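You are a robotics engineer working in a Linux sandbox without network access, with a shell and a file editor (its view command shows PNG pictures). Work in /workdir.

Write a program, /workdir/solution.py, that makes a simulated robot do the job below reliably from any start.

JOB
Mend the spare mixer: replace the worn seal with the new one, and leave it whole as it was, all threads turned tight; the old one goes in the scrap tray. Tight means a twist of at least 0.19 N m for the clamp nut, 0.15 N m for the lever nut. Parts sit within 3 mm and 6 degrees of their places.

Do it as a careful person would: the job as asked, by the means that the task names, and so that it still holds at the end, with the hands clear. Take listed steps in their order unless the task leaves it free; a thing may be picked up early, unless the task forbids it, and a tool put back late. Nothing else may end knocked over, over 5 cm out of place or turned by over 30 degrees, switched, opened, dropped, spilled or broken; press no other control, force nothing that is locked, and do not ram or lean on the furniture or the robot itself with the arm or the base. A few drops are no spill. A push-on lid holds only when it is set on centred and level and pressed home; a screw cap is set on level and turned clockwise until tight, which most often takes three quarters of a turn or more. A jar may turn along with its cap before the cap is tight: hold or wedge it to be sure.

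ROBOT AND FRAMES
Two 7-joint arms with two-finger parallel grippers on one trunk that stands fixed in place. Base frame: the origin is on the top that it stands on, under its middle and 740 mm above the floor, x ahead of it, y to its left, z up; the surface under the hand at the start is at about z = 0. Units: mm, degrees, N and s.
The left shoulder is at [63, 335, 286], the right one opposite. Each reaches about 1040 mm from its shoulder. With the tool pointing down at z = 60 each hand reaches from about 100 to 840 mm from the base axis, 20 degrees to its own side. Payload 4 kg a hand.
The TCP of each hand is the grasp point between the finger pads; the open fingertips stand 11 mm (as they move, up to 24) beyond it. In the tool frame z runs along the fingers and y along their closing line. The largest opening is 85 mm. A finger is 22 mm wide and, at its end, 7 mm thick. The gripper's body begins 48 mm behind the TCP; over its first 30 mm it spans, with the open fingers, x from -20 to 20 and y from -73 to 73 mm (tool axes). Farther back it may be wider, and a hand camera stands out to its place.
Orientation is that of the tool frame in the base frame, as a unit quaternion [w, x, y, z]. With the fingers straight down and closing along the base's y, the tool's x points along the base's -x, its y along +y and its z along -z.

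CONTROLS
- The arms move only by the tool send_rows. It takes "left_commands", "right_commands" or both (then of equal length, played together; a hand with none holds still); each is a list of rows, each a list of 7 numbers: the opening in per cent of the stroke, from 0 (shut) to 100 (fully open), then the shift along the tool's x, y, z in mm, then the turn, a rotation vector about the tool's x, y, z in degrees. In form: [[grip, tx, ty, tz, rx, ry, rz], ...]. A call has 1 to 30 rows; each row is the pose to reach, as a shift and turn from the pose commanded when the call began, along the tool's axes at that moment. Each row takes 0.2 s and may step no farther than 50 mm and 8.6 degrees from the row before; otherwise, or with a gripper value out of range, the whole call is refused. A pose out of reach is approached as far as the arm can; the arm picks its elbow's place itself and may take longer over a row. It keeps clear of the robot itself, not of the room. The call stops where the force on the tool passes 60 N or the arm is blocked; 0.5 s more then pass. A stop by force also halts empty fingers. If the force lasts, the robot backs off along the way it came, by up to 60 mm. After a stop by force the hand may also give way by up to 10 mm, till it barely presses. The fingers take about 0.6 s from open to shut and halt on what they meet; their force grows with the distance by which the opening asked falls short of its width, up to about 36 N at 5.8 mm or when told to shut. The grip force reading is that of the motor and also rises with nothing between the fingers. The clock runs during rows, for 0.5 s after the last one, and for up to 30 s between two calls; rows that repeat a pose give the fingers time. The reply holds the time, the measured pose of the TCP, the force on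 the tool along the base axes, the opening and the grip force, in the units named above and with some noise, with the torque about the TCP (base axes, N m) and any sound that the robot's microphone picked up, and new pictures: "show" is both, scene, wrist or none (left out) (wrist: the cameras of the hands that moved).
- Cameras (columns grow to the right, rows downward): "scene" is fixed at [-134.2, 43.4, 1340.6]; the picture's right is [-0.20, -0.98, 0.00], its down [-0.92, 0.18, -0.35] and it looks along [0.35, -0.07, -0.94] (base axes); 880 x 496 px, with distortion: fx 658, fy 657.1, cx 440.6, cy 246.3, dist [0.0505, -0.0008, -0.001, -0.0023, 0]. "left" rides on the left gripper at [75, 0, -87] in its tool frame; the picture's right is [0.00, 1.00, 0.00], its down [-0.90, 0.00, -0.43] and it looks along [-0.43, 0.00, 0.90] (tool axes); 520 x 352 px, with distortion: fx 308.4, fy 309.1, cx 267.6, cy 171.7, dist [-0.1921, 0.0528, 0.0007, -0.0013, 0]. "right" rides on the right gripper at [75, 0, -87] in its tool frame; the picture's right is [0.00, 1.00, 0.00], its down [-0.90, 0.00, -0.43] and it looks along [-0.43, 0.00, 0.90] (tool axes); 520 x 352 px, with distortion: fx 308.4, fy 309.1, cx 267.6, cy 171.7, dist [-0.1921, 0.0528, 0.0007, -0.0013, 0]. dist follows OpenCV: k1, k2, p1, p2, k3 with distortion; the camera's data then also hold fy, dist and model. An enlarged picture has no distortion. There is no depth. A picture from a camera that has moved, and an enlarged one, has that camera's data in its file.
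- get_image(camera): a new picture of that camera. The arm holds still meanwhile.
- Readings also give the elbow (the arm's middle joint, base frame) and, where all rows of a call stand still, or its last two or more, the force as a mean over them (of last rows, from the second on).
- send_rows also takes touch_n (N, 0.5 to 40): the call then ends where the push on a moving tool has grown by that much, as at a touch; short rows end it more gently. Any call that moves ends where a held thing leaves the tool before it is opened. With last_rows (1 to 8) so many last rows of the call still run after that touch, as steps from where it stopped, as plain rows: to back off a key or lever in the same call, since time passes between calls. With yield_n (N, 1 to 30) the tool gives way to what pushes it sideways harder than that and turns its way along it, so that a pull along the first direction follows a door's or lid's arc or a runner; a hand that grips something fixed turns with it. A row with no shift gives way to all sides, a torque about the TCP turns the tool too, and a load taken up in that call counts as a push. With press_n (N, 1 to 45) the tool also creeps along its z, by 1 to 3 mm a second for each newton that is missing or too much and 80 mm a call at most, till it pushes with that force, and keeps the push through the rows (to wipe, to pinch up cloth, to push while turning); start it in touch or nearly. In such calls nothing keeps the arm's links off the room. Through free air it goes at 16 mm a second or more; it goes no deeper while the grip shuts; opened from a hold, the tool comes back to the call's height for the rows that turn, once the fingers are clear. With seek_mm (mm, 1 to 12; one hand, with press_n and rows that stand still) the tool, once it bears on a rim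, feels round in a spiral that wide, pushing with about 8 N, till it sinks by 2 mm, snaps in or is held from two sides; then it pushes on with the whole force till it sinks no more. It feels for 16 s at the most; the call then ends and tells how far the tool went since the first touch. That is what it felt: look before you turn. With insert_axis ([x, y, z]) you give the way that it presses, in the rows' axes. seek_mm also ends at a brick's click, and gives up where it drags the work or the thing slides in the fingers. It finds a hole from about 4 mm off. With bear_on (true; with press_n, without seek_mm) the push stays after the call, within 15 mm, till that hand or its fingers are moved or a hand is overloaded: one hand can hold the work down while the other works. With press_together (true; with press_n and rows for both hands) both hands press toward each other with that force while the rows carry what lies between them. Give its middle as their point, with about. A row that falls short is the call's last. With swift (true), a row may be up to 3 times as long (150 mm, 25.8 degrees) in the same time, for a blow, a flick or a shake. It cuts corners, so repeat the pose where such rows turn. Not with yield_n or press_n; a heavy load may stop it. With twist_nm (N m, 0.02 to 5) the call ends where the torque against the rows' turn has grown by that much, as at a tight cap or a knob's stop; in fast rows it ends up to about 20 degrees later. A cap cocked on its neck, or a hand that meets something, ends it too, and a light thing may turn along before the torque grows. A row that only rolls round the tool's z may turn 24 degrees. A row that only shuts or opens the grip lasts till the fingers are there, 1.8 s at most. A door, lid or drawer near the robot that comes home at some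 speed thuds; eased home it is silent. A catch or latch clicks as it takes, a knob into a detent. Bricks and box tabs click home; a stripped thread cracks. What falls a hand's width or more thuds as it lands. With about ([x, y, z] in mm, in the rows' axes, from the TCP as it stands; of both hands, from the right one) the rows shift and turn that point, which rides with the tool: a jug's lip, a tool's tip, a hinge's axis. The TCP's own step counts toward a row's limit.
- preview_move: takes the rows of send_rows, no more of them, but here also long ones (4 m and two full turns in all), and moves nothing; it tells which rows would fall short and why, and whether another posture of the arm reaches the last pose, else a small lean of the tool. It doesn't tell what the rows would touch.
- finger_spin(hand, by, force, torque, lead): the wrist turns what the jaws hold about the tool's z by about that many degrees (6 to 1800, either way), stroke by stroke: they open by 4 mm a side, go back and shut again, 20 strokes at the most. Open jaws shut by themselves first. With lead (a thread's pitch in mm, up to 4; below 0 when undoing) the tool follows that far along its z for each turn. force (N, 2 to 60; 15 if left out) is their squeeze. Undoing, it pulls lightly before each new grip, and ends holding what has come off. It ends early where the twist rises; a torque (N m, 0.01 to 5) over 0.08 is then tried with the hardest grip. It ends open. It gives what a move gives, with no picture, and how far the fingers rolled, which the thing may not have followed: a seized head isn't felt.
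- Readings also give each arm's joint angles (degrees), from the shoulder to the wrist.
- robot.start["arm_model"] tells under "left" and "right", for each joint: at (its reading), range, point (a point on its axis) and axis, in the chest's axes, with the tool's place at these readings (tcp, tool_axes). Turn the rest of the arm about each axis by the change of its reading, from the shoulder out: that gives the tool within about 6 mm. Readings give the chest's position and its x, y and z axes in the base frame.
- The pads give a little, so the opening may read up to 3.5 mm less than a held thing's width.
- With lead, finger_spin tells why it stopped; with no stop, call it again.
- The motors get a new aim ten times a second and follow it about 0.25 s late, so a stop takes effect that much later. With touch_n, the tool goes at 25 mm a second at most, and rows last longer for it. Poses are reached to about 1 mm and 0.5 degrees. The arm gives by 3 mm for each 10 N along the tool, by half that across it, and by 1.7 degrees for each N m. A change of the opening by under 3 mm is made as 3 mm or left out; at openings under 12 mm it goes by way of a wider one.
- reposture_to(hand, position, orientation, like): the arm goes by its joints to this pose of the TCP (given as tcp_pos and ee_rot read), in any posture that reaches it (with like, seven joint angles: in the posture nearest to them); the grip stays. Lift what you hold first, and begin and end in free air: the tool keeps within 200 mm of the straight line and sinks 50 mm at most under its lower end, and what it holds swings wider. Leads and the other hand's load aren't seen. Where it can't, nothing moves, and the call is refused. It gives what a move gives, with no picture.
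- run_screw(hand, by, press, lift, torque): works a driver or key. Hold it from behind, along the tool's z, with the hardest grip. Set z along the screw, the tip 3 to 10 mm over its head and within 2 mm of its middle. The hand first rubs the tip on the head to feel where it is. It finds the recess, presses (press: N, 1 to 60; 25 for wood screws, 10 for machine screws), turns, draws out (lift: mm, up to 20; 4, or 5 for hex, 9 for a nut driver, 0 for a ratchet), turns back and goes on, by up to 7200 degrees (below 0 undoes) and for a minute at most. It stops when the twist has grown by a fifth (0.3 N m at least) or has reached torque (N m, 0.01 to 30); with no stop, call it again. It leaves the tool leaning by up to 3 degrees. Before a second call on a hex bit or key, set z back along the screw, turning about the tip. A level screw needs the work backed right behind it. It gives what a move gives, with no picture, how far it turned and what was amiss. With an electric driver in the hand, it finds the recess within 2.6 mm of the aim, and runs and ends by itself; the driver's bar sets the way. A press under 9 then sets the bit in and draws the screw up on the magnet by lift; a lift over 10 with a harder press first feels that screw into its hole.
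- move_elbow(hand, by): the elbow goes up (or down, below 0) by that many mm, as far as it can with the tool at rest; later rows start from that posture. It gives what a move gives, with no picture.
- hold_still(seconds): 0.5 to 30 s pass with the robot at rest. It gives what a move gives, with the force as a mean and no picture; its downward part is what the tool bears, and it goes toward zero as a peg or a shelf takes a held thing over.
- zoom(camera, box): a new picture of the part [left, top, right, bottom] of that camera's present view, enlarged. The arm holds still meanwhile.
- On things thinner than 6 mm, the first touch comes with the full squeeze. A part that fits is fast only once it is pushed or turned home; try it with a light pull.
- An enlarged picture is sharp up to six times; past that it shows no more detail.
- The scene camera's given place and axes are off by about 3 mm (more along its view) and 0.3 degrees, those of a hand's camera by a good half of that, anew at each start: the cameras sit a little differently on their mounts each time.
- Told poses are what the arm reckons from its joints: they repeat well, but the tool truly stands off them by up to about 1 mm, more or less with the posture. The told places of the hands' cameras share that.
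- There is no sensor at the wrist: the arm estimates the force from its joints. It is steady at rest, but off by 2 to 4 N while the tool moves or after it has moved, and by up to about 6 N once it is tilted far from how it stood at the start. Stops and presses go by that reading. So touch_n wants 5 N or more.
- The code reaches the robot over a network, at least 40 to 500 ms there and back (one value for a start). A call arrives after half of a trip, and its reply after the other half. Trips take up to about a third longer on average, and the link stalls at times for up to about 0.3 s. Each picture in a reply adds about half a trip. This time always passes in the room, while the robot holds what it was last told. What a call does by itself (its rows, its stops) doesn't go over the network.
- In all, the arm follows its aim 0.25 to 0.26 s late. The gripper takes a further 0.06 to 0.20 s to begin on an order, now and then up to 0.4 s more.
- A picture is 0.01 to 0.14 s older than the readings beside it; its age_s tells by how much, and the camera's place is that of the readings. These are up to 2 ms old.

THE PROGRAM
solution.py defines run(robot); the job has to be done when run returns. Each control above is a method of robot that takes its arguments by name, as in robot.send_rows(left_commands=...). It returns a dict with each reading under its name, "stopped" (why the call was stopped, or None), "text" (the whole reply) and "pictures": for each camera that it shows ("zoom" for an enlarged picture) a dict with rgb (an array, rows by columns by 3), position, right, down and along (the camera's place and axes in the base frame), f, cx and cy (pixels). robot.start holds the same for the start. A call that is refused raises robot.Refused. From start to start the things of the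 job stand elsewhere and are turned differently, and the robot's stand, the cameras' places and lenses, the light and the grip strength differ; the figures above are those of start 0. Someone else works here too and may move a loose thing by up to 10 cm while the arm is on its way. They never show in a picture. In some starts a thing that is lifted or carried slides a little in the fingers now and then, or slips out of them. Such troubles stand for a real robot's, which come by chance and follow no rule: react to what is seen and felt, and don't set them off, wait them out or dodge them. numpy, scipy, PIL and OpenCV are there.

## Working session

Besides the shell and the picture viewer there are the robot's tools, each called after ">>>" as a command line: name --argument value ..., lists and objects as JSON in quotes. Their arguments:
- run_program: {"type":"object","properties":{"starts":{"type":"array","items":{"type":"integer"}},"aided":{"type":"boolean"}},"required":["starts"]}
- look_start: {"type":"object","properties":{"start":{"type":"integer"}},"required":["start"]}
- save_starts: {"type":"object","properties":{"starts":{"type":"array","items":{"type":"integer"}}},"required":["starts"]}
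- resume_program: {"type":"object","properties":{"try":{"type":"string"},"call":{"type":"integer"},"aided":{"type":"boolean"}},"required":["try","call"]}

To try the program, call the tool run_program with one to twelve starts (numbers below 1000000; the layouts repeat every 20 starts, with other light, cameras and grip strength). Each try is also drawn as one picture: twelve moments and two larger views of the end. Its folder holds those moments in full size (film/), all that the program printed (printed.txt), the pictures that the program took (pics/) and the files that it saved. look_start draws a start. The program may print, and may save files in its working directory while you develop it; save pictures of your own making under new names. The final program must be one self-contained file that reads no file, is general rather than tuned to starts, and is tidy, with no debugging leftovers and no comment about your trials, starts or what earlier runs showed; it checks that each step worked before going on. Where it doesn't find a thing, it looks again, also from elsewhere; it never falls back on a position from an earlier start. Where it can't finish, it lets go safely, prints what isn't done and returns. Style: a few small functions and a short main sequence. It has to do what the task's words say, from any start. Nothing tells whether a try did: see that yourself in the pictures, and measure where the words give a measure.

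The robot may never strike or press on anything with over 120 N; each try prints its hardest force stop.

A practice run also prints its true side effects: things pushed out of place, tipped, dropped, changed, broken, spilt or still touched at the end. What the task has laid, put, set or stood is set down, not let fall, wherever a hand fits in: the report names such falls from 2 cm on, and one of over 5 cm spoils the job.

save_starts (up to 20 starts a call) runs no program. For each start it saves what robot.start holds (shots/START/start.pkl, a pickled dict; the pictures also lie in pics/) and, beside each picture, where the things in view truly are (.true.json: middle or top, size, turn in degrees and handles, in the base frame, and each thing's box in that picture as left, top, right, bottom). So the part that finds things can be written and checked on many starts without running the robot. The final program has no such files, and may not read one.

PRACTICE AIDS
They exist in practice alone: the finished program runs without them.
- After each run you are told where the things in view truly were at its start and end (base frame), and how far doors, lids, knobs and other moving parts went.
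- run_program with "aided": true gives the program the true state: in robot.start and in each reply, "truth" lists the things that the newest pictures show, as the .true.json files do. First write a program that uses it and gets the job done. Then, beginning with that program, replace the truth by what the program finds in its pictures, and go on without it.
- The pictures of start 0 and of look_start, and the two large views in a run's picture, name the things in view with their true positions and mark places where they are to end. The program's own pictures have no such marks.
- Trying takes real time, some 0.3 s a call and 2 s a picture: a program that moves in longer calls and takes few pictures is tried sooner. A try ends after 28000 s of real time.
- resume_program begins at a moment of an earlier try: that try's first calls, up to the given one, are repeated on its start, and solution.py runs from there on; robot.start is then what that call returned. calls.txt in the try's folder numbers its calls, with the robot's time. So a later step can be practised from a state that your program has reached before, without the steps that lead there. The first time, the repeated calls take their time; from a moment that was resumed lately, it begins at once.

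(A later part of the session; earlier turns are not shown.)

```bash
cd /workdir && wc -l core.py && awk 'length>120{print FILENAME": "FNR": "length}' core.py && sed -n 1,430p core.py
```

```text
1277 core.py
core.py: 244: 121
"""Mends the mixer tap: strips it down to the worn seal, scraps that, fits the new one and rebuilds the tap.

Units are mm, degrees and N, in the base frame. A pose is (x, y, z of the foot, yaw, lean about x, lean about y).
A hand's heading is the direction in which its camera stands out.
"""
import copy
from contextlib import suppress
from dataclasses import dataclass, replace

import cv2
import numpy as np
from scipy.spatial.distance import cdist
from scipy.spatial.transform import Rotation

RNG = np.random.default_rng(0)
FLIP = np.diag([1.0, -1.0, -1.0])  # between the tool's axes and the hand's, whose z points up
UP = np.array([0.0, 0.0, 1.0])
OPEN = 85
LEANS = (-54, 35)  # between these the hand swings to stand a fallen part up
TABLE = np.stack(np.meshgrid(np.arange(0, 800, 5.0), np.arange(-500, 700, 5.0), [0.0], indexing="ij"), -1)[:, :, 0]


class Trouble(Exception):
    """A step did not work, and may be tried anew."""


class Lost(Exception):
    """A thing cannot be found from anywhere."""


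# ---------------------------------------------------------------- geometry

def wrap(angle, period=360):
    return (angle + period / 2) % period - period / 2


def unit(angle):
    return np.array([np.cos(np.radians(angle)), np.sin(np.radians(angle)), 0.0])


def bearing(vector):
    return np.degrees(np.arctan2(vector[1], vector[0]))


def apart(a, b):
    return np.hypot(a[0] - b[0], a[1] - b[1])


def turn(vector):
    return Rotation.from_rotvec(vector, degrees=True).as_matrix()


def axes_of(poses):
    return Rotation.from_euler("zxy", poses[..., 3:], degrees=True).as_matrix()


def fingertips(width):
    """How far the fingertips stand beyond the TCP at an opening."""
    return 57.15 * np.sqrt(1 - (width / 114.3 - 0.089) ** 2) - 32.6


# ---------------------------------------------------------------- the parts
# An outline holds points on a part's edges, the way each edge runs, the side from which it can be seen,
# and, for the contour of a round wall, the wall's radius along its axis.

def ring(radius, z, x=0, y=0, side=0, face=0):
    out = np.array([unit(a) for a in np.linspace(0, 360, int(18 + 2.5 * radius), endpoint=False)])
    return np.array([radius * out + [x, y, z], 0.2 * np.cross(out, UP), side * out + face * UP, 0 * out])


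def line(a, b, count, side=(0, 0, 0), radius=0):
    run = np.subtract(b, a)
    points, way = a + np.outer((np.arange(count) + 0.5) / count, run), run / np.linalg.norm(run)
    return np.array(np.broadcast_arrays(points, 0.2 * way, side, radius * way))


def join(*pieces):
    return np.concatenate(pieces, axis=1)


def polygon(sides, across, z, count):
    corners = [across / 2 / np.cos(np.pi / sides) * unit(90 + (k + 0.5) * 360 / sides) + z * UP
               for k in range(sides + 1)]
    return join(*(line(a, b, count) for a, b in zip(corners, corners[1:])))


def wall(radius, low, high):
    return join(*(line(low * UP, high * UP, int(6 + 0.6 * (high - low)), radius=r) for r in (radius, -radius)))


def drum(radius, low, high):
    return join(wall(radius, low, high), ring(radius, low, side=1, face=-1), ring(radius, high, side=1, face=1))


def hex_bar(across, low, high):
    """The half of a hexagonal bar that shows when it lies on a flat."""
    corners = [across / 3 ** 0.5 * unit(a) for a in (90, 150, 210, 270)]
    return join(*(line(a + low * UP, a + high * UP, 24) for a in corners),
                *(line(a + z * UP, b + z * UP, 10) for a, b in zip(corners, corners[1:]) for z in (low, high)))


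def handle(root, tip):
    """The two long edges of the lever's handle, at these heights."""
    return join(*(line((24, y, root), (80, y, tip), 20) for y in (-9.5, 9.5)))


def is_blue(r, g, b):
    return (b > 1.15 * r + 5) & (b > g)


def is_red(r, g, b):
    return (r > 2.2 * g) & (r > 2.2 * b) & (r > 40)


def is_pale(r, g, b):
    return g > 85


def is_dark(r, g, b):
    return (r < 105) & (g < 90) & ~is_blue(r, g, b)


@dataclass(eq=False)
class Part:
    name: str
    outline: np.ndarray
    width: float
    height: float
    tips: float = 0      # height of the fingertips over its foot when it is gripped
    seat: float = 0      # height of its foot on the mixer
    period: float = 0    # the turn after which it looks the same; 0 for a round part
    flats: float = 0     # the turn between two ways to grip it; 0 for any way
    pitch: float = 0
    turns: float = 0
    tight: float = 0     # the twist, in N m, to which a nut is turned
    tint: object = None  # a test for the colour of its middle
    others: tuple = ()   # other grips: each one's shift along the yaw, its turn, its width and the fingertips' height
    fallen: bool = False
    rolls: bool = False  # whether it lies on its round side
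    pivot: tuple = ()    # of a fallen part: the height of the point to hold it by, before and after a quarter turn
    slant: float = 0     # of a flat part on its edge: how far to slant it so that it tips over when it is let go

    @property
    def grip(self):
        """Height of the TCP over its foot when it is gripped."""
        return self.tips + fingertips(self.width)

    @property
    def rest(self):
        """Height of its foot when it is set on the mixer and not yet screwed down."""
        return self.seat + self.pitch * self.turns


SEAL = join(ring(17.2, 7), ring(17.2, 0, side=1), ring(4, 7, x=8), ring(4, 7, x=-8),
            ring(2.6, 7, y=10.9), ring(2.6, 7, y=-10.9))
STEM = Part("stem", join(polygon(4, 8.6, 72, 8), *(edge for a in (45, 135, 225, 315) for edge in (
    line(6.2 * unit(a) + 55 * UP, 6.2 * unit(a) + 71 * UP, 8, unit(a)),
    line(6.3 * unit(a) + 54 * UP, 6.3 * unit(a + 90) + 54 * UP, 8, unit(a + 45))))), 9, 55, period=90)
LEVER_NUT = Part("lever nut", join(ring(11.9, 14.2), ring(11.9, 14.2), ring(12, 0.7, side=1)),
                 25, 15, tips=1.5, seat=167, pitch=1, turns=6.1, tight=0.22, tint=is_pale)
LEVER = Part("lever", join(ring(21, 19, side=-1), ring(21, 19, side=-1), ring(21, -0.5, side=1),
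                           polygon(4, 9.4, 20, 10), handle(17, 26)),
             42, 20, tips=3, seat=147, period=360, flats=360,
             others=[*((0, angle, 42, 3) for angle in (0, 33, -33)), *((x, 0, 19, 4 + x / 6) for x in (36, 50, 64))])
HANDLE = replace(LEVER, name="lever's handle", width=19, height=30, tips=15)
COVER = Part("cover", join(ring(27.3, 70), ring(11.7, 70), ring(27.5, 0, side=1)), 55, 70, tips=40, seat=76)
CLAMP_NUT = Part("clamp nut", join(polygon(6, 43.2, 63.5, 12), ring(11.2, 63.5), ring(22, 0.3, side=1)),
                 44, 64, tips=36, seat=78.5, period=60, flats=60, pitch=1.5, turns=3, tight=0.3)
RING = Part("thrust ring", join(ring(17.85, 8), ring(11.3, 8), ring(17.85, 0, side=1)), 36, 8, tips=2.5, seat=129)
CARTRIDGE = Part("cartridge", join(ring(17.5, 0, side=1), ring(17.5, 8.3, side=1), ring(17.5, 34.4),
                                   ring(16.6, 35.9, side=1), ring(10.4, 35.8, side=1), ring(10.4, 51.6, side=-1),
                                   ring(9, 53.8, side=1), STEM.outline), 35, 83, tips=15, seat=93, period=90)
WORN_SEAL = Part("worn seal", SEAL, 35, 7, tips=1, seat=86, period=180)
NEW_SEAL = Part("new seal", SEAL, 35, 7, tips=1, seat=86, period=180, tint=is_blue)
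BOSS = Part("seal's seat", join(ring(17.8, 10), ring(25.9, 0.3), ring(3.5, 10, x=8), ring(3.5, 10, x=-8)),
            52, 25, seat=76, period=180)
TRAY = Part("scrap tray", join(*(line((-52, y, 26), (52, y, 26), 24) for y in (-47, 47)),
                               *(line((x, -35, 26), (x, 35, 26), 18) for x in (-64.5, 64.5))),
            130, 4, period=180, tint=is_red)
MIXER_TOP = Part("mixer", join(ring(11.9, 14.2), ring(11.9, 14.2), ring(21, -1, side=-1), ring(27.3, -21, side=1)),
                 55, 15, seat=167)
UPPER = [LEVER_NUT, LEVER, COVER, CLAMP_NUT, RING, CARTRIDGE]  # what lies over the seal, from the top down
STAND_TOP, TRAY_FLOOR, TALLEST = 18, 4, 83


def lying(part, outline, hold, width=None, roll=0, **more):
    """A part on its side, its top end pointing along its yaw, placed by the point at `hold` from its foot."""
    radius = part.width / 2
    outline = outline @ turn(roll * UP) @ turn([0, -90, 0])
    outline[0] += [-hold, 0, radius]
    return Part(part.name, outline, width or part.width, part.width, tips=11 - radius / 5, period=360, flats=180,
                fallen=True, rolls=True, pivot=(radius, hold), **more)


def inverted(part, outline, hold, **more):
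    """A part that stands on its head, with its outline as it then is."""
    radius = part.width / 2
    return Part(part.name, outline, part.width, part.height, tips=hold + 11 - 1.2 * radius, period=part.period,
                flats=min(part.flats, 180), fallen=True, pivot=(hold, radius), **more)


def on_edge(part, tint, *more):
    """A flat part that stands upright or leans back from its yaw, placed by a point clear of what it leans on."""
    outline = join(drum(part.width / 2 - 0.15, 0, part.height), *more)
    outline[0] -= part.height / 2 * UP
    for lean, clear in ((90, 0), (72, 7), (54, 7)):
        middle = unit(lean)[:2] @ [part.height, part.width] / 2
        leaning = outline @ turn([0, -lean, 0])
        leaning[0] += [-clear, 0, middle]
        yield Part(part.name, leaning, part.width, 2 * middle, tips=middle - 4, period=360, flats=180, tint=tint,
                   fallen=True, slant=30, others=() if clear else [(0, 90, part.height, middle - 4)])


LEVER_ON_SIDE = [replace(lying(LEVER, join(drum(21, 0, 19.5), handle(14, 23), handle(19, 28)), 10, roll=roll),
                         height=height) for roll, height in ((82, 42), (-82, 42), (180, 109))]
FALLEN = {
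    LEVER_NUT: [lying(LEVER_NUT, drum(12.3, 0.3, 14.7), 12.5, others=[(-5, 90, 15, 8)]),
                inverted(LEVER_NUT, join(drum(12, 0.7, 14.5), ring(3, 15)), 12.5, tint=is_dark)],
    LEVER: [*LEVER_ON_SIDE,
            inverted(LEVER, join(drum(21, 1, 21), polygon(4, 9.4, 21, 10), handle(9, 5),
                                 line((88, -8, 5), (88, 8, 5), 48)), 17,
                     others=[(0, 33, 42, 3), (0, -33, 42, 3), (36, 0, 19, 2), (55, 0, 19, 2)])],
    COVER: [lying(COVER, drum(27.5, 0, 70), 42, others=[(-7, 90, 70, 30)]),
            inverted(COVER, join(drum(27.4, 0, 70), ring(25.5, 70), ring(11.7, 3, side=-1)), 42)],
    CLAMP_NUT: [lying(CLAMP_NUT, join(wall(22, 0, 18), ring(22, 0, side=1, face=-1), hex_bar(43, 18, 63.5)), 38, 48,
                      others=[(-6, 90, 64, 29)]),
                inverted(CLAMP_NUT, join(ring(22, 64), ring(20.2, 64), ring(11.2, 7, side=-1), polygon(6, 44, 46, 6)),
                         38)],
    RING: [*on_edge(RING, is_dark, ring(11.3, 8, face=1))],
    CARTRIDGE: [lying(CARTRIDGE, join(drum(17.5, 0, 35), ring(17.5, 8.3, side=1), drum(10.4, 36, 53), wall(5, 54, 72)),
                      24, others=[(-6, 90, 36, 29)])],
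    WORN_SEAL: [*on_edge(WORN_SEAL, is_dark)],
    NEW_SEAL: [*on_edge(NEW_SEAL, is_blue)],
}


def grips(shape, pose):
    """A part and its pose as they are, and told for its other grips, which only serve to bring it into the open."""
    yield shape, pose
    for along, angle, width, tips in shape.others:
        outline = shape.outline.copy()
        outline[0, :, 0] -= along
        outline = outline @ turn(angle * UP)
        yield (Part(shape.name, outline, width, shape.height, tips, period=360, flats=180, tint=shape.tint, fallen=True),
               pose + [*(along * axes_of(pose)[:, 0]), angle, 0, 0])


def unrolled(shape, pose):
    """The pose of a part on its round side, told with a slope along its axis and none across."""
    ahead, _, up = axes_of(pose).T
    axes = turn(bearing(ahead) * UP) @ turn([0, -np.degrees(np.arcsin(ahead[2])), 0])
    foot = pose[:3] + shape.width / 2 * (up - axes[:, 2])
    return np.r_[foot, Rotation.from_matrix(axes).as_euler("zxy", degrees=True)]


def squashed(seal, yaw, share):
    """A seal as it looks between the fingers."""
    across = unit(90 - yaw)
    return replace(seal, outline=seal.outline @ (np.eye(3) + (share - 1) * np.outer(across, across)))


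def stroke(part):
    """How far the wrist turns a nut with one grip."""
    return 0 if not part.pitch else 180 if part.flats else 240


# ---------------------------------------------------------------- seeing

class View:
    """A picture with its camera, and for each direction a map of the distance to the next edge that runs that way."""
    WAYS, TRIALS = 12, 150000

    def __init__(self, picture, mount):
        self.rgb = picture["rgb"]
        self.gain = 128 / max(np.median(self.rgb[..., 1]), 20)
        self.lens = (picture["f"], picture.get("fy", picture["f"]), picture["cx"], picture["cy"],
                     picture.get("dist", [0] * 5))
        self.axes = np.array([picture["right"], picture["down"], picture["along"]], float).T
        self.eye = np.array(picture["position"], float) + mount
        soft = cv2.GaussianBlur(np.log(self.rgb.astype(np.float32) + 70), (0, 0), 0.9) * 1000
        gx, gy = cv2.Sobel(soft, -1, 1, 0), cv2.Sobel(soft, -1, 0, 1)
        channel = np.hypot(gx, gy).argmax(2)[..., None]
        gx, gy = (np.take_along_axis(g, channel, 2)[..., 0] for g in (gx, gy))
        self.slope = np.hypot(gx, gy)
        low = max(45, 2.5 * np.median(self.slope))
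        edges = cv2.Canny(gx.astype(np.int16), gy.astype(np.int16), low, 1.5 * low, L2gradient=True)
        _, label, stats, _ = cv2.connectedComponentsWithStats(edges)
        edges = (edges > 0) & (stats[label, cv2.CC_STAT_AREA] >= 12)
        way = np.degrees(np.arctan2(gx, -gy))
        sorts = (edges & (abs(wrap(way - 180 * k / self.WAYS, 180)) < 16) for k in range(self.WAYS))
        self.gaps = np.stack([cv2.distanceTransform(np.uint8(~sort), cv2.DIST_L2, 5) for sort in sorts])

    def within(self, origin, axes):
        """The same view, told in another frame."""
        other = copy.copy(self)
        other.eye, other.axes = (self.eye - origin) @ axes, axes.T @ self.axes
        return other

    def pixels(self, points):
        fx, fy, cx, cy, (k1, k2, p1, p2, k3) = self.lens
        seen = (points - self.eye) @ self.axes
        x, y = (seen[..., i] / np.maximum(seen[..., 2], 1) for i in (0, 1))
        r2 = x * x + y * y
        if k1:
            bend = 1 + r2 * (k1 + r2 * (k2 + r2 * k3))
            x, y = (x * bend + 2 * p1 * x * y + p2 * (r2 + 2 * x * x),
                    y * bend + 2 * p2 * x * y + p1 * (r2 + 2 * y * y))
        u, v = cx + fx * x, cy + fy * y
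        rows, columns = self.slope.shape
        return u, v, (u > 0) & (u < columns - 1) & (v > 0) & (v < rows - 1) & (r2 < 2)

    def sample(self, image, points):
        """The image's values where the points show, and whether they show."""
        u, v, inside = self.pixels(points)
        return image[np.rint(v * inside).astype(int), np.rint(u * inside).astype(int)], inside

    def match(self, outline, poses, slack):
        """For each pose, the share of the outline that lies within about `slack` mm of an edge."""
        points, ahead, side, bulge = outline[:, None] @ axes_of(poses).transpose(0, 2, 1)
        points += poses[:, None, :3]
        if outline[3].any():
            across = np.cross(bulge, self.eye - points)
            points += across * (np.linalg.norm(outline[3], axis=1) / (np.linalg.norm(across, axis=2) + 1e-9))[..., None]
        u, v, inside = self.pixels(points)
        u2, v2, _ = self.pixels(points + ahead)
        way = np.rint(np.arctan2(v2 - v, u2 - u) * self.WAYS / np.pi).astype(int) % self.WAYS
        gap = self.gaps[way, np.rint(v * inside).astype(int), np.rint(u * inside).astype(int)]
        facing = np.einsum("pni,pni->pn", side, self.eye - points) >= 0
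        pixel = np.linalg.norm(self.eye - poses[:, :3], axis=1)[:, None] / self.lens[0]
        hit = np.exp(-0.5 * gap ** 2 / (0.8 + (slack / pixel) ** 2))
        return (hit * inside * facing).sum(1) / np.maximum(facing.sum(1), 1)

    def refine(self, outline, pose, spread, low=-np.inf, high=np.inf):
        """Closes in on the best pose nearby, with an ever tighter cloud of trial poses."""
        cloud = np.diag(np.square(spread))
        for step in range(14):
            poses = np.clip(RNG.multivariate_normal(pose, cloud, 160), low, high)
            best = poses[np.argsort(-self.match(outline, poses, max(0.12, 0.8 * 0.7 ** step)))[:20]]
            cloud = 0.2 * cloud + 0.8 * (best - pose).T @ (best - pose) / len(best)
            pose = best.mean(0)
        return self.match(outline, pose[None], 0.25)[0], pose

    def tinted(self, part, places):
        """Whether the part would show in this picture, with its colour at or near its middle."""
        if not part.tint:
            return self.pixels(places + part.height / 2 * UP)[2]
        near = (-0.2 * part.width, 0, 0.2 * part.width)
        samples = [self.sample(self.rgb, places + [x, y, part.height]) for x in near for y in near]
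        return np.any([inside & part.tint(*colour.T * self.gain) for colour, inside in samples], 0)

    def find(self, part, guess, reach, tries=3):
        """The best fits of a part within `reach` of a guessed pose, as (score, pose), the best first."""
        steps = np.array([2.5, 2.5, 3, min(10, 250 / np.abs(part.outline[0, :, :2]).max()), 5, 5])
        low, high = np.subtract(guess, reach), np.add(guess, reach)
        reach = np.minimum(reach, [np.inf, np.inf, np.inf, part.period / 2, 90, 90])
        ticks = [g + s * np.arange(-(r // s), r // s + 1) for g, r, s in zip(guess, reach, steps)]
        places, angles = (np.stack(np.meshgrid(*three), -1).reshape(-1, 3) for three in (ticks[:3], ticks[3:]))
        places = places[self.tinted(part, places)]
        count = len(places) * len(angles)
        trials = np.arange(count) if count < self.TRIALS else RNG.integers(count, size=self.TRIALS)
        coarse = max(1, count / self.TRIALS) ** 0.2
        poses = np.c_[places[trials // len(angles)], angles[trials % len(angles)]]
        sparse = part.outline[:, ::4 if len(poses) > 3000 else 1]
        chunks = np.array_split(poses, 1 + len(poses) // 2000)
        score = np.hstack([self.match(sparse, chunk, coarse) for chunk in chunks])
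        fits = []
        while len(fits) < tries and score.any():
            pose = poses[score.argmax()]
            fits.append(self.refine(part.outline, pose, np.minimum(reach, 0.6 * coarse * steps), low, high))
            score[(abs(poses - pose) < 1.5 * steps).all(1)] = 0
        fits = [fit for fit in fits if self.tinted(part, fit[1][:3])]
        return sorted(fits, key=lambda fit: -fit[0]) or [(0, np.array(guess, float))]


class Stereo(View):
    """Several views of one place, judged by the best two, as a neighbour may hide a part in the others."""

    def __init__(self, views):
        self.views = views

    def tinted(self, part, places):
        return np.sum([view.tinted(part, places) for view in self.views], 0) > 1

    def match(self, outline, poses, slack):
        return np.sort([view.match(outline, poses, slack + 0.4) for view in self.views], 0)[-2:].mean(0)


def bare_table(views):
    """Places that some view shows as bare wood, and places along their borders."""
    near = (abs(TABLE[..., :2] - (230, 100)) < (130, 220)).all(2)
    hues = [np.diff(np.log(cv2.blur(view.rgb, (3, 3)) + 5.0)) for view in views]
    samples = [view.sample(hue, TABLE) for view, hue in zip(views, hues)]
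    usual = np.median(np.vstack([hue[inside & near] for hue, inside in samples]), 0)
    bare = np.zeros(TABLE.shape[:2], np.uint8)
    for view, hue in zip(views, hues):
        wood = (np.linalg.norm(hue - usual, axis=2) < 0.17) & (view.slope < max(150, 5 * np.median(view.slope)))
        shown, inside = view.sample(cv2.erode(np.uint8(wood), np.ones((3, 3))), TABLE)
        bare |= shown & inside
    bare = cv2.medianBlur(bare, 3)
    border = (cv2.dilate(bare, np.ones((3, 3))) > bare) & (np.indices(bare.shape).sum(0) % 2 == 0)
    return TABLE[::2, ::2][bare[::2, ::2] > 0], TABLE[border][:, :2]


def changes(before, after, known):
    """Where two views from one place show the table differently, known discs aside. The plainest come first."""
    old, new = (np.log(cv2.blur(view.rgb, (2, 2)) + np.float32(20)) for view in (before, after))
    new -= np.median(new - old, (0, 1))
    excess = np.maximum(new - cv2.dilate(old, np.ones((5, 5))), cv2.erode(old, np.ones((5, 5))) - new).max(2)
    contrast = np.multiply(*after.sample(cv2.blur(np.clip(excess - 0.1, 0, 0.3), (3, 3)), TABLE + 12 * UP))
    for x, y, radius, top in known:
        for z in np.linspace(0, top, 8):
            scale = (after.eye[2] - 12) / (after.eye[2] - z)
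            middle = after.eye[:2] + scale * ([x, y] - after.eye[:2])
            contrast[np.linalg.norm(TABLE[..., :2] - middle, axis=2) < scale * radius + 6] = 0
    contrast = cv2.GaussianBlur(contrast, (0, 0), 2.5)
    peaks = (contrast == cv2.dilate(contrast, np.ones((13, 13)))) & (contrast > 0.01)
    return TABLE[peaks][np.argsort(-contrast[peaks])]


# ---------------------------------------------------------------- moving

class Arm:
    """Steers one hand, or the part that it holds: `to` plans a stretch of the way and `run` drives what is planned."""

    def __init__(self, robot, side):
        self.robot, self.side, self.sign = robot, side, 1 if side == "left" else -1
        self.shoulder = np.add(robot.start["arm_model"][side]["point"][1], robot.start["chest position"])
        self.reply, self.width, self.snapped = robot.start, OPEN, False
        self.picture = robot.start["pictures"][side]
        self.start = self.measured()
```

```bash
cd /workdir && sed -n 430,850p core.py
```

```text
        self.start = self.measured()
        self.mount = np.zeros(3)  # how far the camera sits off its told place, in the hand's axes
        self.believe(*self.start, 0)
        self.lean().let_go()

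    def reading(self, name):
        return self.reply[f"{self.side}_{name}"]

    def measured(self):
        w, x, y, z = self.reading("ee_rot")
        return np.array(self.reading("tcp_pos"), float), Rotation.from_quat([x, y, z, w]).as_matrix() @ FLIP

    def believe(self, place, axes, near):
        """Takes this as the commanded pose. The heading counts on past a full turn, from `near`."""
        self.heading = near + wrap(bearing(axes[:, 0]) - near)
        lean = Rotation.from_matrix(turn(-self.heading * UP) @ axes).as_rotvec(degrees=True)
        self.path = [(self.width, place, self.heading, lean)]

    def halt(self):
        """Drops what is planned, and keeps the lean that the hand has."""
        self.path = self.path[:1]
        self.level = self.path[0][3]

    def let_go(self):
        self.offset, self.holding = np.zeros(3), False

    def hold(self, offset):
        """From now on places are those of a point of the held part, given in the hand's axes."""
        self.offset, self.holding = np.array(offset, float), True

    def lean(self, about_x=0, about_y=0):
        """Sets the lean that the hand takes on over the next stretch."""
        self.level = np.array([about_x, about_y, 0.0])
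        return self

    @property
    def place(self):
        place, axes = self.measured()
        return place + axes @ self.offset

    def easy(self, place):
        """The heading that leaves the wrist in the middle of its range."""
        return bearing(place[:2] - self.shoulder[:2])

    def nearest(self, xy, z):
        """The place next to a given one that the arm reaches at this height."""
        out, limit = xy[:2] - self.shoulder[:2], np.sqrt(720 ** 2 - (z + 310 - self.shoulder[2]) ** 2)
        return self.shoulder[:2] + out * min(1, limit / np.linalg.norm(out))

    def detour(self, xy):
        """The place halfway to another, moved out where that keeps the elbow from swinging over the shoulder."""
        ends = np.array([self.place[:2], xy[:2]]) - self.shoulder[:2]
        reach = min(360, *np.linalg.norm(ends, axis=1))
        return self.shoulder[:2] + ends.mean(0) * max(1, reach / np.linalg.norm(ends.mean(0)))

    def can_swing(self, places, heading, limit):
        """Whether the wrist stays in fair reach and short of a limit ahead while the hand swings at these places."""
        wrists = np.array([places + 330 * turn(lean * unit(heading + 90)) @ UP for lean in (0, *LEANS)])
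        return ((abs(np.linalg.norm(wrists - self.shoulder, axis=2) - 510) < 175) & (wrists[..., 0] < limit)).all(0)

    def to(self, xy=None, z=None, heading=None, width=None, pace=35, roll=23):
        _, place, heading0, lean0 = self.path[-1]
        start = place + turn(heading0 * UP) @ turn(lean0) @ self.offset
        goal = np.array([*(start if xy is None else xy)[:2], start[2] if z is None else z])
        swing = 0 if heading is None else heading - heading0
        self.width = self.width if width is None else min(width, OPEN)
        if self.level.any() or np.linalg.norm(goal - start) > 0.015 * abs(swing):
            roll = min(roll, 7.4)  # only a pure roll may be fast
        count = int(np.ceil(max(1, np.linalg.norm(goal - start) / pace, abs(swing) / roll,
                                np.linalg.norm(self.level - lean0) / 4)))
        for share in np.arange(1, count + 1) / count:
            way, lean = heading0 + share * swing, lean0 + share * (self.level - lean0)
            place = start + share * (goal - start) - turn(way * UP) @ turn(lean) @ self.offset
            self.path.append((self.width, place, way, lean))
        return self

    def send(self, rows, **how):
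        """Sends rows and tells why they stopped."""
        self.reply = self.robot.send_rows(**{f"{self.side}_commands": rows}, show="none", **how)
        self.snapped |= "snap" in self.reply["text"].partition("heard:")[2].partition("\n")[0]
        if self.holding and "held thing" in (self.reply["stopped"] or ""):
            self.believe(*self.measured(), self.easy(self.place))
            self.let_go()
            raise Trouble("it slipped out of the fingers")
        return self.reply["stopped"]

    def run(self, **limits):
        """Drives the planned way. Tells whether a touch or a twist ended it early."""
        ahead, self.path = self.path[1:], self.path[:1]
        while ahead:
            _, origin, heading0, lean0 = self.path[0]
            tool = turn(heading0 * UP) @ turn(lean0) @ FLIP
            rolling = np.abs(np.diff([heading0] + [step[2] for step in ahead[:30]])).max() > 7.5
            rows = []
            while ahead and len(rows) < 30 and (rolling or abs(ahead[0][2] - heading0) < 175):
                width, place, heading, lean = ahead.pop(0)
                spin = Rotation.from_matrix(tool.T @ turn(heading * UP) @ turn(lean) @ FLIP).as_rotvec(degrees=True)
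                spin = (heading0 - heading) * UP if rolling else spin
                rows.append([float(v) for v in (100 * width / OPEN, *((place - origin) @ tool), *spin)])
            stopped = self.send(rows, **limits)
            if stopped or np.linalg.norm(self.measured()[0] - place) > 15:
                self.believe(*self.measured(), self.easy(place))
                if not (stopped and limits):
                    raise Trouble(f"the {self.side} arm did not get there: {stopped or 'it fell short'}")
                return True
            axes = tool @ turn(spin) @ FLIP
            far = np.linalg.norm(place - origin) > 10 or abs(heading - heading0) > 30
            if far and not limits and (self.width or self.holding):  # in free air, mend the drift of the summed steps
                seen, seen_axes = self.measured()
                place, axes = (place + seen) / 2, Rotation.from_matrix([axes, seen_axes]).mean().as_matrix()
            self.believe(place, axes, heading)
        return False

    def lower(self, xy, z, force=7):
        """Feels its way down to a height, or to what bears it before that. Gives the height that it has reached."""
        for _ in range(6):
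            before = self.place[2]
            if not self.to(xy, z, pace=5).run(touch_n=force) or before - self.place[2] < 1.5:
                break
        return self.place[2]

    def seek(self, reach):
        """Feels round for the hole under the held part and pushes the part in."""
        self.send([[0] * 7] * 8, press_n=10, seek_mm=reach)
        self.believe(*self.measured(), self.heading)

    def rise(self, z):
        """Goes straight up to a height, and only then rights the empty hand."""
        if self.place[2] < z - 3:
            self.to(z=z, pace=20)
        return self if self.holding else self.unlean()

    def unlean(self):
        if self.level.any():
            self.lean().to().run()
        return self

    @property
    def tangled(self):
        """Whether the elbow has swung over the shoulder or the wrist is bent the other way."""
        joints = self.reading("joint angles")
        return joints[1] < 0 or joints[5] < 10

    def straighten(self, place):
        """Goes by the joints to a place in free air, elbow up and wrist in the middle of its range."""
        if self.place[2] < 297:
            self.to(self.nearest(self.place, 300), 300, pace=20).run()
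        heading = self.easy(np.array(place))
        x, y, z, w = Rotation.from_matrix(turn(heading * UP) @ FLIP).as_quat()
        try:
            self.reply = self.robot.reposture_to(
                hand=self.side, position=[float(v) for v in place], orientation=[float(v) for v in (w, x, y, z)],
                like=[float(-self.sign * heading), 30, 0, 90, 0, 60, 0])
            self.believe(*self.measured(), heading)
            if self.reply["stopped"]:
                raise Trouble(f"the {self.side} arm did not get there: {self.reply['stopped']}")
        except self.robot.Refused:
            self.to(self.detour(place), place[2]).to(place, heading=heading).run()
        if not self.holding:
            self.lean()

    def look(self, point=None, half=45):
        """A picture from the hand's camera: all of it, or enlarged to `half` mm about a point."""
        place, axes = self.measured()
        if point is None:
            return View(self.robot.get_image(camera=self.side)["pictures"][self.side], axes @ self.mount)
        told = self.picture
        sight = self.start[0] + self.start[1] @ axes.T @ (point - place) - told["position"]
        x, y, depth = (sight @ told[name] for name in ("right", "down", "along"))
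        rows, columns = told["rgb"].shape[:2]
        size = np.clip(half * told["f"] / depth, 30, rows / 2) * np.array([columns / rows, 1])
        middle = np.clip(np.array([x, y]) * told["f"] / depth + [told["cx"], told["cy"]], size, [columns, rows] - size)
        box = [int(v) for v in (*(middle - size), *(middle + size))]
        return View(self.robot.zoom(camera=self.side, box=box)["pictures"]["zoom"], axes @ self.mount)


def hand_round(part):
    """Discs (x, y, radius, bottom) for the open hand round a part."""
    jaw = part.width / 2 + 8
    discs = [(0, side * y, radius, part.grip + z) for side in (1, -1)
             for y, radius, z in ((jaw + 3, 11, -fingertips(part.width)), (jaw + 18, 18, 15), (55, 22, 48))]
    return discs + [(0, 0, 45, part.grip + 48), (75, 0, 32, part.grip + 62)]


def footprint(part):
    """Discs (distance along its yaw, radius) for an upright part."""
    return [(0, part.width / 2 + 3)] + [(d, 12) for d in (30, 45, 60, 80) if part is LEVER]


def gaps(discs, places, heading, obstacles):
    """The gap between the obstacles (x, y, radius, top) and a hand made of discs, at each of the places."""
    least = np.full(len(places), np.inf)
    for x, y, radius, bottom in discs:
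        centres = places + x * unit(heading) + y * unit(heading + 90)
        gap = cdist(centres[:, :2], obstacles[:, :2]) - obstacles[:, 2] - radius
        gap[obstacles[:, 3] + 5 < centres[:, 2:] + bottom] = np.inf
        least = np.minimum(least, gap.min(1))
    return least


def worth(gap):
    """How good a gap is: more is better up to a point, and none at all is much worse."""
    return np.minimum(gap, 22) + 4 * np.minimum(gap - 3, 0)


# ---------------------------------------------------------------- the job

RESTS = {"left": (400, 450, 380), "right": (300, -620, 380)}
# Places and headings from which the left hand's camera takes in the table, and more for what it misses there.
LOOKOUTS = [(330, -130, 360, -60), (400, -50, 340, 60), (430, 100, 330, -45), (430, 300, 330, -45), None]
SPARE_LOOKOUTS = [(370, -210, 330, -60), (250, -30, 330, -60), (260, -220, 340, -70)]
# Discs (x, y, radius, bottom) for the room that the hand takes as it swings to stand a part up.
SWEEP = [(0, 0, 60, 0), (-30, 0, 72, 26), (-105, 0, 50, 45), (-165, 0, 55, 85), (-240, 0, 65, 125),
         (25, 0, 72, 45), (110, 0, 40, 14), (170, 0, 55, 190)]


class Job:
    def __init__(self, robot):
        self.robot = robot
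        self.left, self.right = Arm(robot, "left"), Arm(robot, "right")
        self.arm = self.left
        self.axes = {}     # the mixer's axis, as each arm reckons it
        self.spout = 0     # the direction of the spout and the lever
        self.stack = [BOSS, WORN_SEAL, *UPPER[::-1]]  # what is on the mixer
        self.loose = {}    # the poses of the things on the table
        self.stand = None  # the new seal's pose on its stand
        self.fallen = []   # the parts that have fallen at some time
        self.unseen = []   # the names of the parts that once did not show under the hand
        self.views = {}    # the views from the lookouts at the start
        self.bare = []     # the places where the table was bare at the start
        self.clutter = []  # discs (x, y, radius, top) for all else that is on the table
        self.held_yaw = 0  # the held part's yaw against the hand's heading
        self.sag = 0       # how far the held part can slide down and still hang in the fingers

    @property
    def axis(self):
        return self.axes[self.arm.side]

    @property
    def top(self):
        return max([part.seat + part.height for part in self.stack]
                   + [pose[2] + part.height for part, pose in self.loose.items()])

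    @property
    def base(self):
        """The uppermost part on the mixer that sits without play."""
        return [part for part in self.stack if part not in (RING, LEVER)][-1]

    def seat(self, part):
        return np.array([*self.axis, part.seat, self.spout, 0, 0])

    # -------- getting about

    def travel(self, xy, heading=None, over=0):
        """Goes over to a place, high enough to pass the mixer and all that lies on the table."""
        arm = self.arm
        z, width = (self.top + 10 + self.sag, 0) if arm.holding else (self.top + 35 + over, OPEN)
        xy = arm.nearest(np.minimum(xy[:2], [self.axis[0] + 220, np.inf]), z)  # short of the wall behind the mixer
        if arm.tangled:
            arm.straighten((*xy, 330) if 400 < apart(xy, arm.shoulder) < 600 else (*self.axis, 330))
        heading = arm.easy(xy) if heading is None else heading
        arm.rise(z)
        halfway = heading if abs(heading - arm.heading) > 60 else (heading + arm.heading) / 2
        if halfway == heading:
            arm.to(heading=heading)
        arm.to(arm.detour(xy), max(z, arm.place[2]), halfway, width).to(xy, z, heading).run()

    def use(self, arm):
        """Sends the other arm to its rest and brings this one in."""
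        if arm is not self.arm:
            self.arm.straighten(RESTS[self.arm.side])
            arm.straighten((*self.axis, 330))
            self.axes.setdefault(arm.side, self.axis)
            self.arm = arm
        if not arm.mount.any():
            self.calibrate(self.base)

    def arm_for(self, place):
        return min(self.left, self.right, key=lambda arm: max(225, abs(apart(place, arm.shoulder) - 475)))

    def obstacles(self, *without):
        """Discs (x, y, radius, top) for all that a hand has to stay clear of."""
        tray = self.loose[TRAY]
        discs = [(0, 0, 150, 1000), (*self.axis, 30, self.top), (*self.axis, 75, 45), (*self.stand[:2], 40, 12)]
        discs += [(*(self.axis + d * unit(self.spout)[:2]), 12, 180 if LEVER in self.stack and d < 90 else 80)
                  for d in range(40, 121, 20)]
        discs += [(x, y, 5, z) for x, y, z in tray[:3] + TRAY.outline[0] @ axes_of(tray).T]
        return np.array(discs + self.footprints(TRAY, *without) + self.clutter)

    def footprints(self, *without):
        """Discs for the loose parts."""
        return [(*(pose[:2] + d * unit(pose[3])[:2]), radius, pose[2] + part.height + 10)
                for part, pose in self.loose.items() if part not in without for d, radius in footprint(part)]

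    # -------- finding things

    def overlook(self, lookout):
        """The left hand's view from a lookout; without one, the scene camera's while that hand is at its rest."""
        x, y, z, heading = lookout or (*RESTS["left"], 0)
        self.left.straighten((x, y, z))
        self.left.to((x, y), z, heading, OPEN).run()
        return self.left.look() if lookout else View(self.robot.get_image(camera="scene")["pictures"]["scene"], 0)

    def survey(self):
        """Finds the mixer, the new seal, the tray and the bare table."""
        self.right.straighten(RESTS["right"])
        sought, found = {MIXER_TOP: MIXER_TOP.seat, NEW_SEAL: STAND_TOP, TRAY: 0}, {}
        for lookout in LOOKOUTS + SPARE_LOOKOUTS:
            if sought or lookout in LOOKOUTS:
                self.views[lookout] = view = self.overlook(lookout)
            for part in list(sought) if lookout else ():
                found[part] = self.spot(view, part, [350, 0, sought[part], 180, 0, 0], 350)
                if found[part] is not None:
                    del sought[part]
        if sought:
            raise Lost(f"the {next(iter(sought)).name} was not found")
        self.axes["left"] = found.pop(MIXER_TOP)[:2]
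        self.calibrate(LEVER_NUT)
        self.spout = self.inspect(LEVER, 180)[3]
        self.loose, self.stand = found, found[NEW_SEAL]
        self.bare, borders = bare_table([view for lookout, view in self.views.items() if lookout])
        known = self.obstacles()
        borders = borders[(cdist(borders, known[:, :2]) > known[:, 2] + 35).all(1)]
        self.clutter += [(x, y, -10, 280 if x > self.axis[0] + 120 else 150) for x, y in borders]

    def spot(self, view, part, guess, reach):
        """Seeks a part in a wide view and checks it in an enlarged one."""
        for score, pose in view.find(part, guess, [reach, reach, 0, 4 * reach, 0, 0], tries=8)[:3]:
            if score > 0.3 and part is not TRAY:
                score, pose = self.close_up(part, pose).find(part, pose, [5, 5, 0, 20, 0, 0])[0]
            if score > 0.45:
                return pose

    def close_up(self, part, pose):
        span = abs(part.outline[0, :, :2]).max() if part.fallen else 0
        return self.arm.look(pose[:3] + 0.7 * part.height * UP, max(32, 0.7 * part.height, 1.1 * part.width, span))

    def calibrate(self, part):
        """Looks at a part on the mixer from three sides, which gives the mixer's axis and the camera's true place."""
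        arm, guess, sides, seen = self.arm, self.axis, [], []
        self.travel(guess)
        for swing in (-110, 0, 110):
            arm.to(guess, self.top + 43).to(heading=arm.easy(guess) + swing).run()
            middle = np.array([*guess, part.seat + 0.7 * part.height])
            view = arm.look(middle, max(0.7 * part.width + 12, part.height / 2))
            score, pose = view.find(part, [*guess, part.seat, self.spout, 0, 0], [10, 10, 6, 30, 0, 0])[0]
            if score < 0.4:
                raise Trouble(f"the {part.name} is not where it seemed to be")
            sides.append(np.c_[np.eye(3, 2), -arm.measured()[1]])
            seen.append(pose[:3] - part.seat * UP)
        fit = np.linalg.lstsq(np.vstack(sides), np.hstack(seen), rcond=None)[0]
        self.axes[arm.side], arm.mount = fit[:2], arm.mount + fit[2:]

    def inspect(self, part, yaws=30):
        """The pose of a part on the mixer. Looks from other sides too, where it doesn't show."""
        arm, seat = self.arm, self.seat(part)
        for swing in (0, 50, -50):
            arm.rise(self.top + 40).to(seat, self.top + 40).to(heading=arm.easy(seat) + swing, width=OPEN).run()
            score, pose = self.close_up(part, seat).find(part, seat, [3, 3, 8, yaws, 0, 0])[0]
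            if score > 0.35:
                return pose
        if part is self.stack[-1]:
            self.stack.pop()
        raise Trouble(f"the {part.name} is not seen on the mixer")

    def locate(self, part):
        """Finds a thing on the table anew, from over its last known place or else from around that."""
        last = self.loose[part]
        for shift in [np.zeros(3)] + [70 * unit(a) for a in (0, 120, 240)]:
            heading = self.arm.easy(last)
            self.travel(last[:3] + 30 * unit(heading) + shift, heading)
            view = self.arm.look()
            for reach in (10, 130 if last[2] < 30 else 20):
                pose = self.spot(view, part, last, reach)
                if pose is not None:
                    pose[3] = last[3] + wrap(pose[3] - last[3], part.period or 360)
                    last[:] = pose
                    return last
        if part is not TRAY:
            del self.loose[part]
        raise Trouble(f"the {part.name} was not found again")

    def measure_hold(self, part):
        """Sees how the part sits in the fingers, and has the arm steer by its foot. Tells whether it was seen."""
        arm = self.arm
        guess = [0, 0, arm.offset[2], self.held_yaw, 0, 0]
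        view = arm.look(arm.place + 0.6 * part.height * UP, max(0.7 * part.width + 4, 0.55 * part.height))
        view = view.within(*arm.measured())
        soft = part.outline is SEAL
        shapes = [squashed(part, self.held_yaw, share) for share in (1, 0.97, 0.95, 0.93)] if soft else [part]
        for slide in (12, 26):
            reach = [0.7 * slide, 2.4, min(slide, part.height - 5), 10, 4.9 if soft else 0.4, slide + 3]
            fits = [(*view.find(shape, guess, reach)[0], shape) for shape in shapes]
            score, pose, shape = max(fits, key=lambda fit: fit[0])
            if score > 0.45:
                break
        if score < 0.35:
            return False
        if abs(pose[2] - guess[2]) < 2.5 and abs(pose[5]) < 2.5:  # it has not slid, so its height is known
            pose = view.find(shape, [*pose[:2], guess[2], *pose[3:5], 0], [3, 1, 0, 2, 1, 0])[0][1]
        arm.lean(*-pose[4:]).hold(pose[:3])
        self.held_yaw = view.find(STEM, pose, [2, 2, 0, 15, 0, 0])[0][1][3] if part is CARTRIDGE else pose[3]
        return True

    # -------- handling

    def close_on(self, part, foot, yaw):
        arm = self.arm
        arm.to(width=0).run()
        if abs(arm.reading("opening") - part.width + 1) > max(3.5, 0.11 * part.width):
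            raise Trouble(f"the fingers did not get the {part.name}")
        place, axes = arm.measured()
        self.held_yaw, self.sag = wrap(yaw - arm.heading), min(part.height - part.tips, 30)
        arm.hold((0, 0, (foot - place[2]) / axes[2, 2]))

    def release(self):
        arm = self.arm
        arm.let_go()
        if not arm.width:
            arm.to(width=arm.reading("opening") + 14).run()
```

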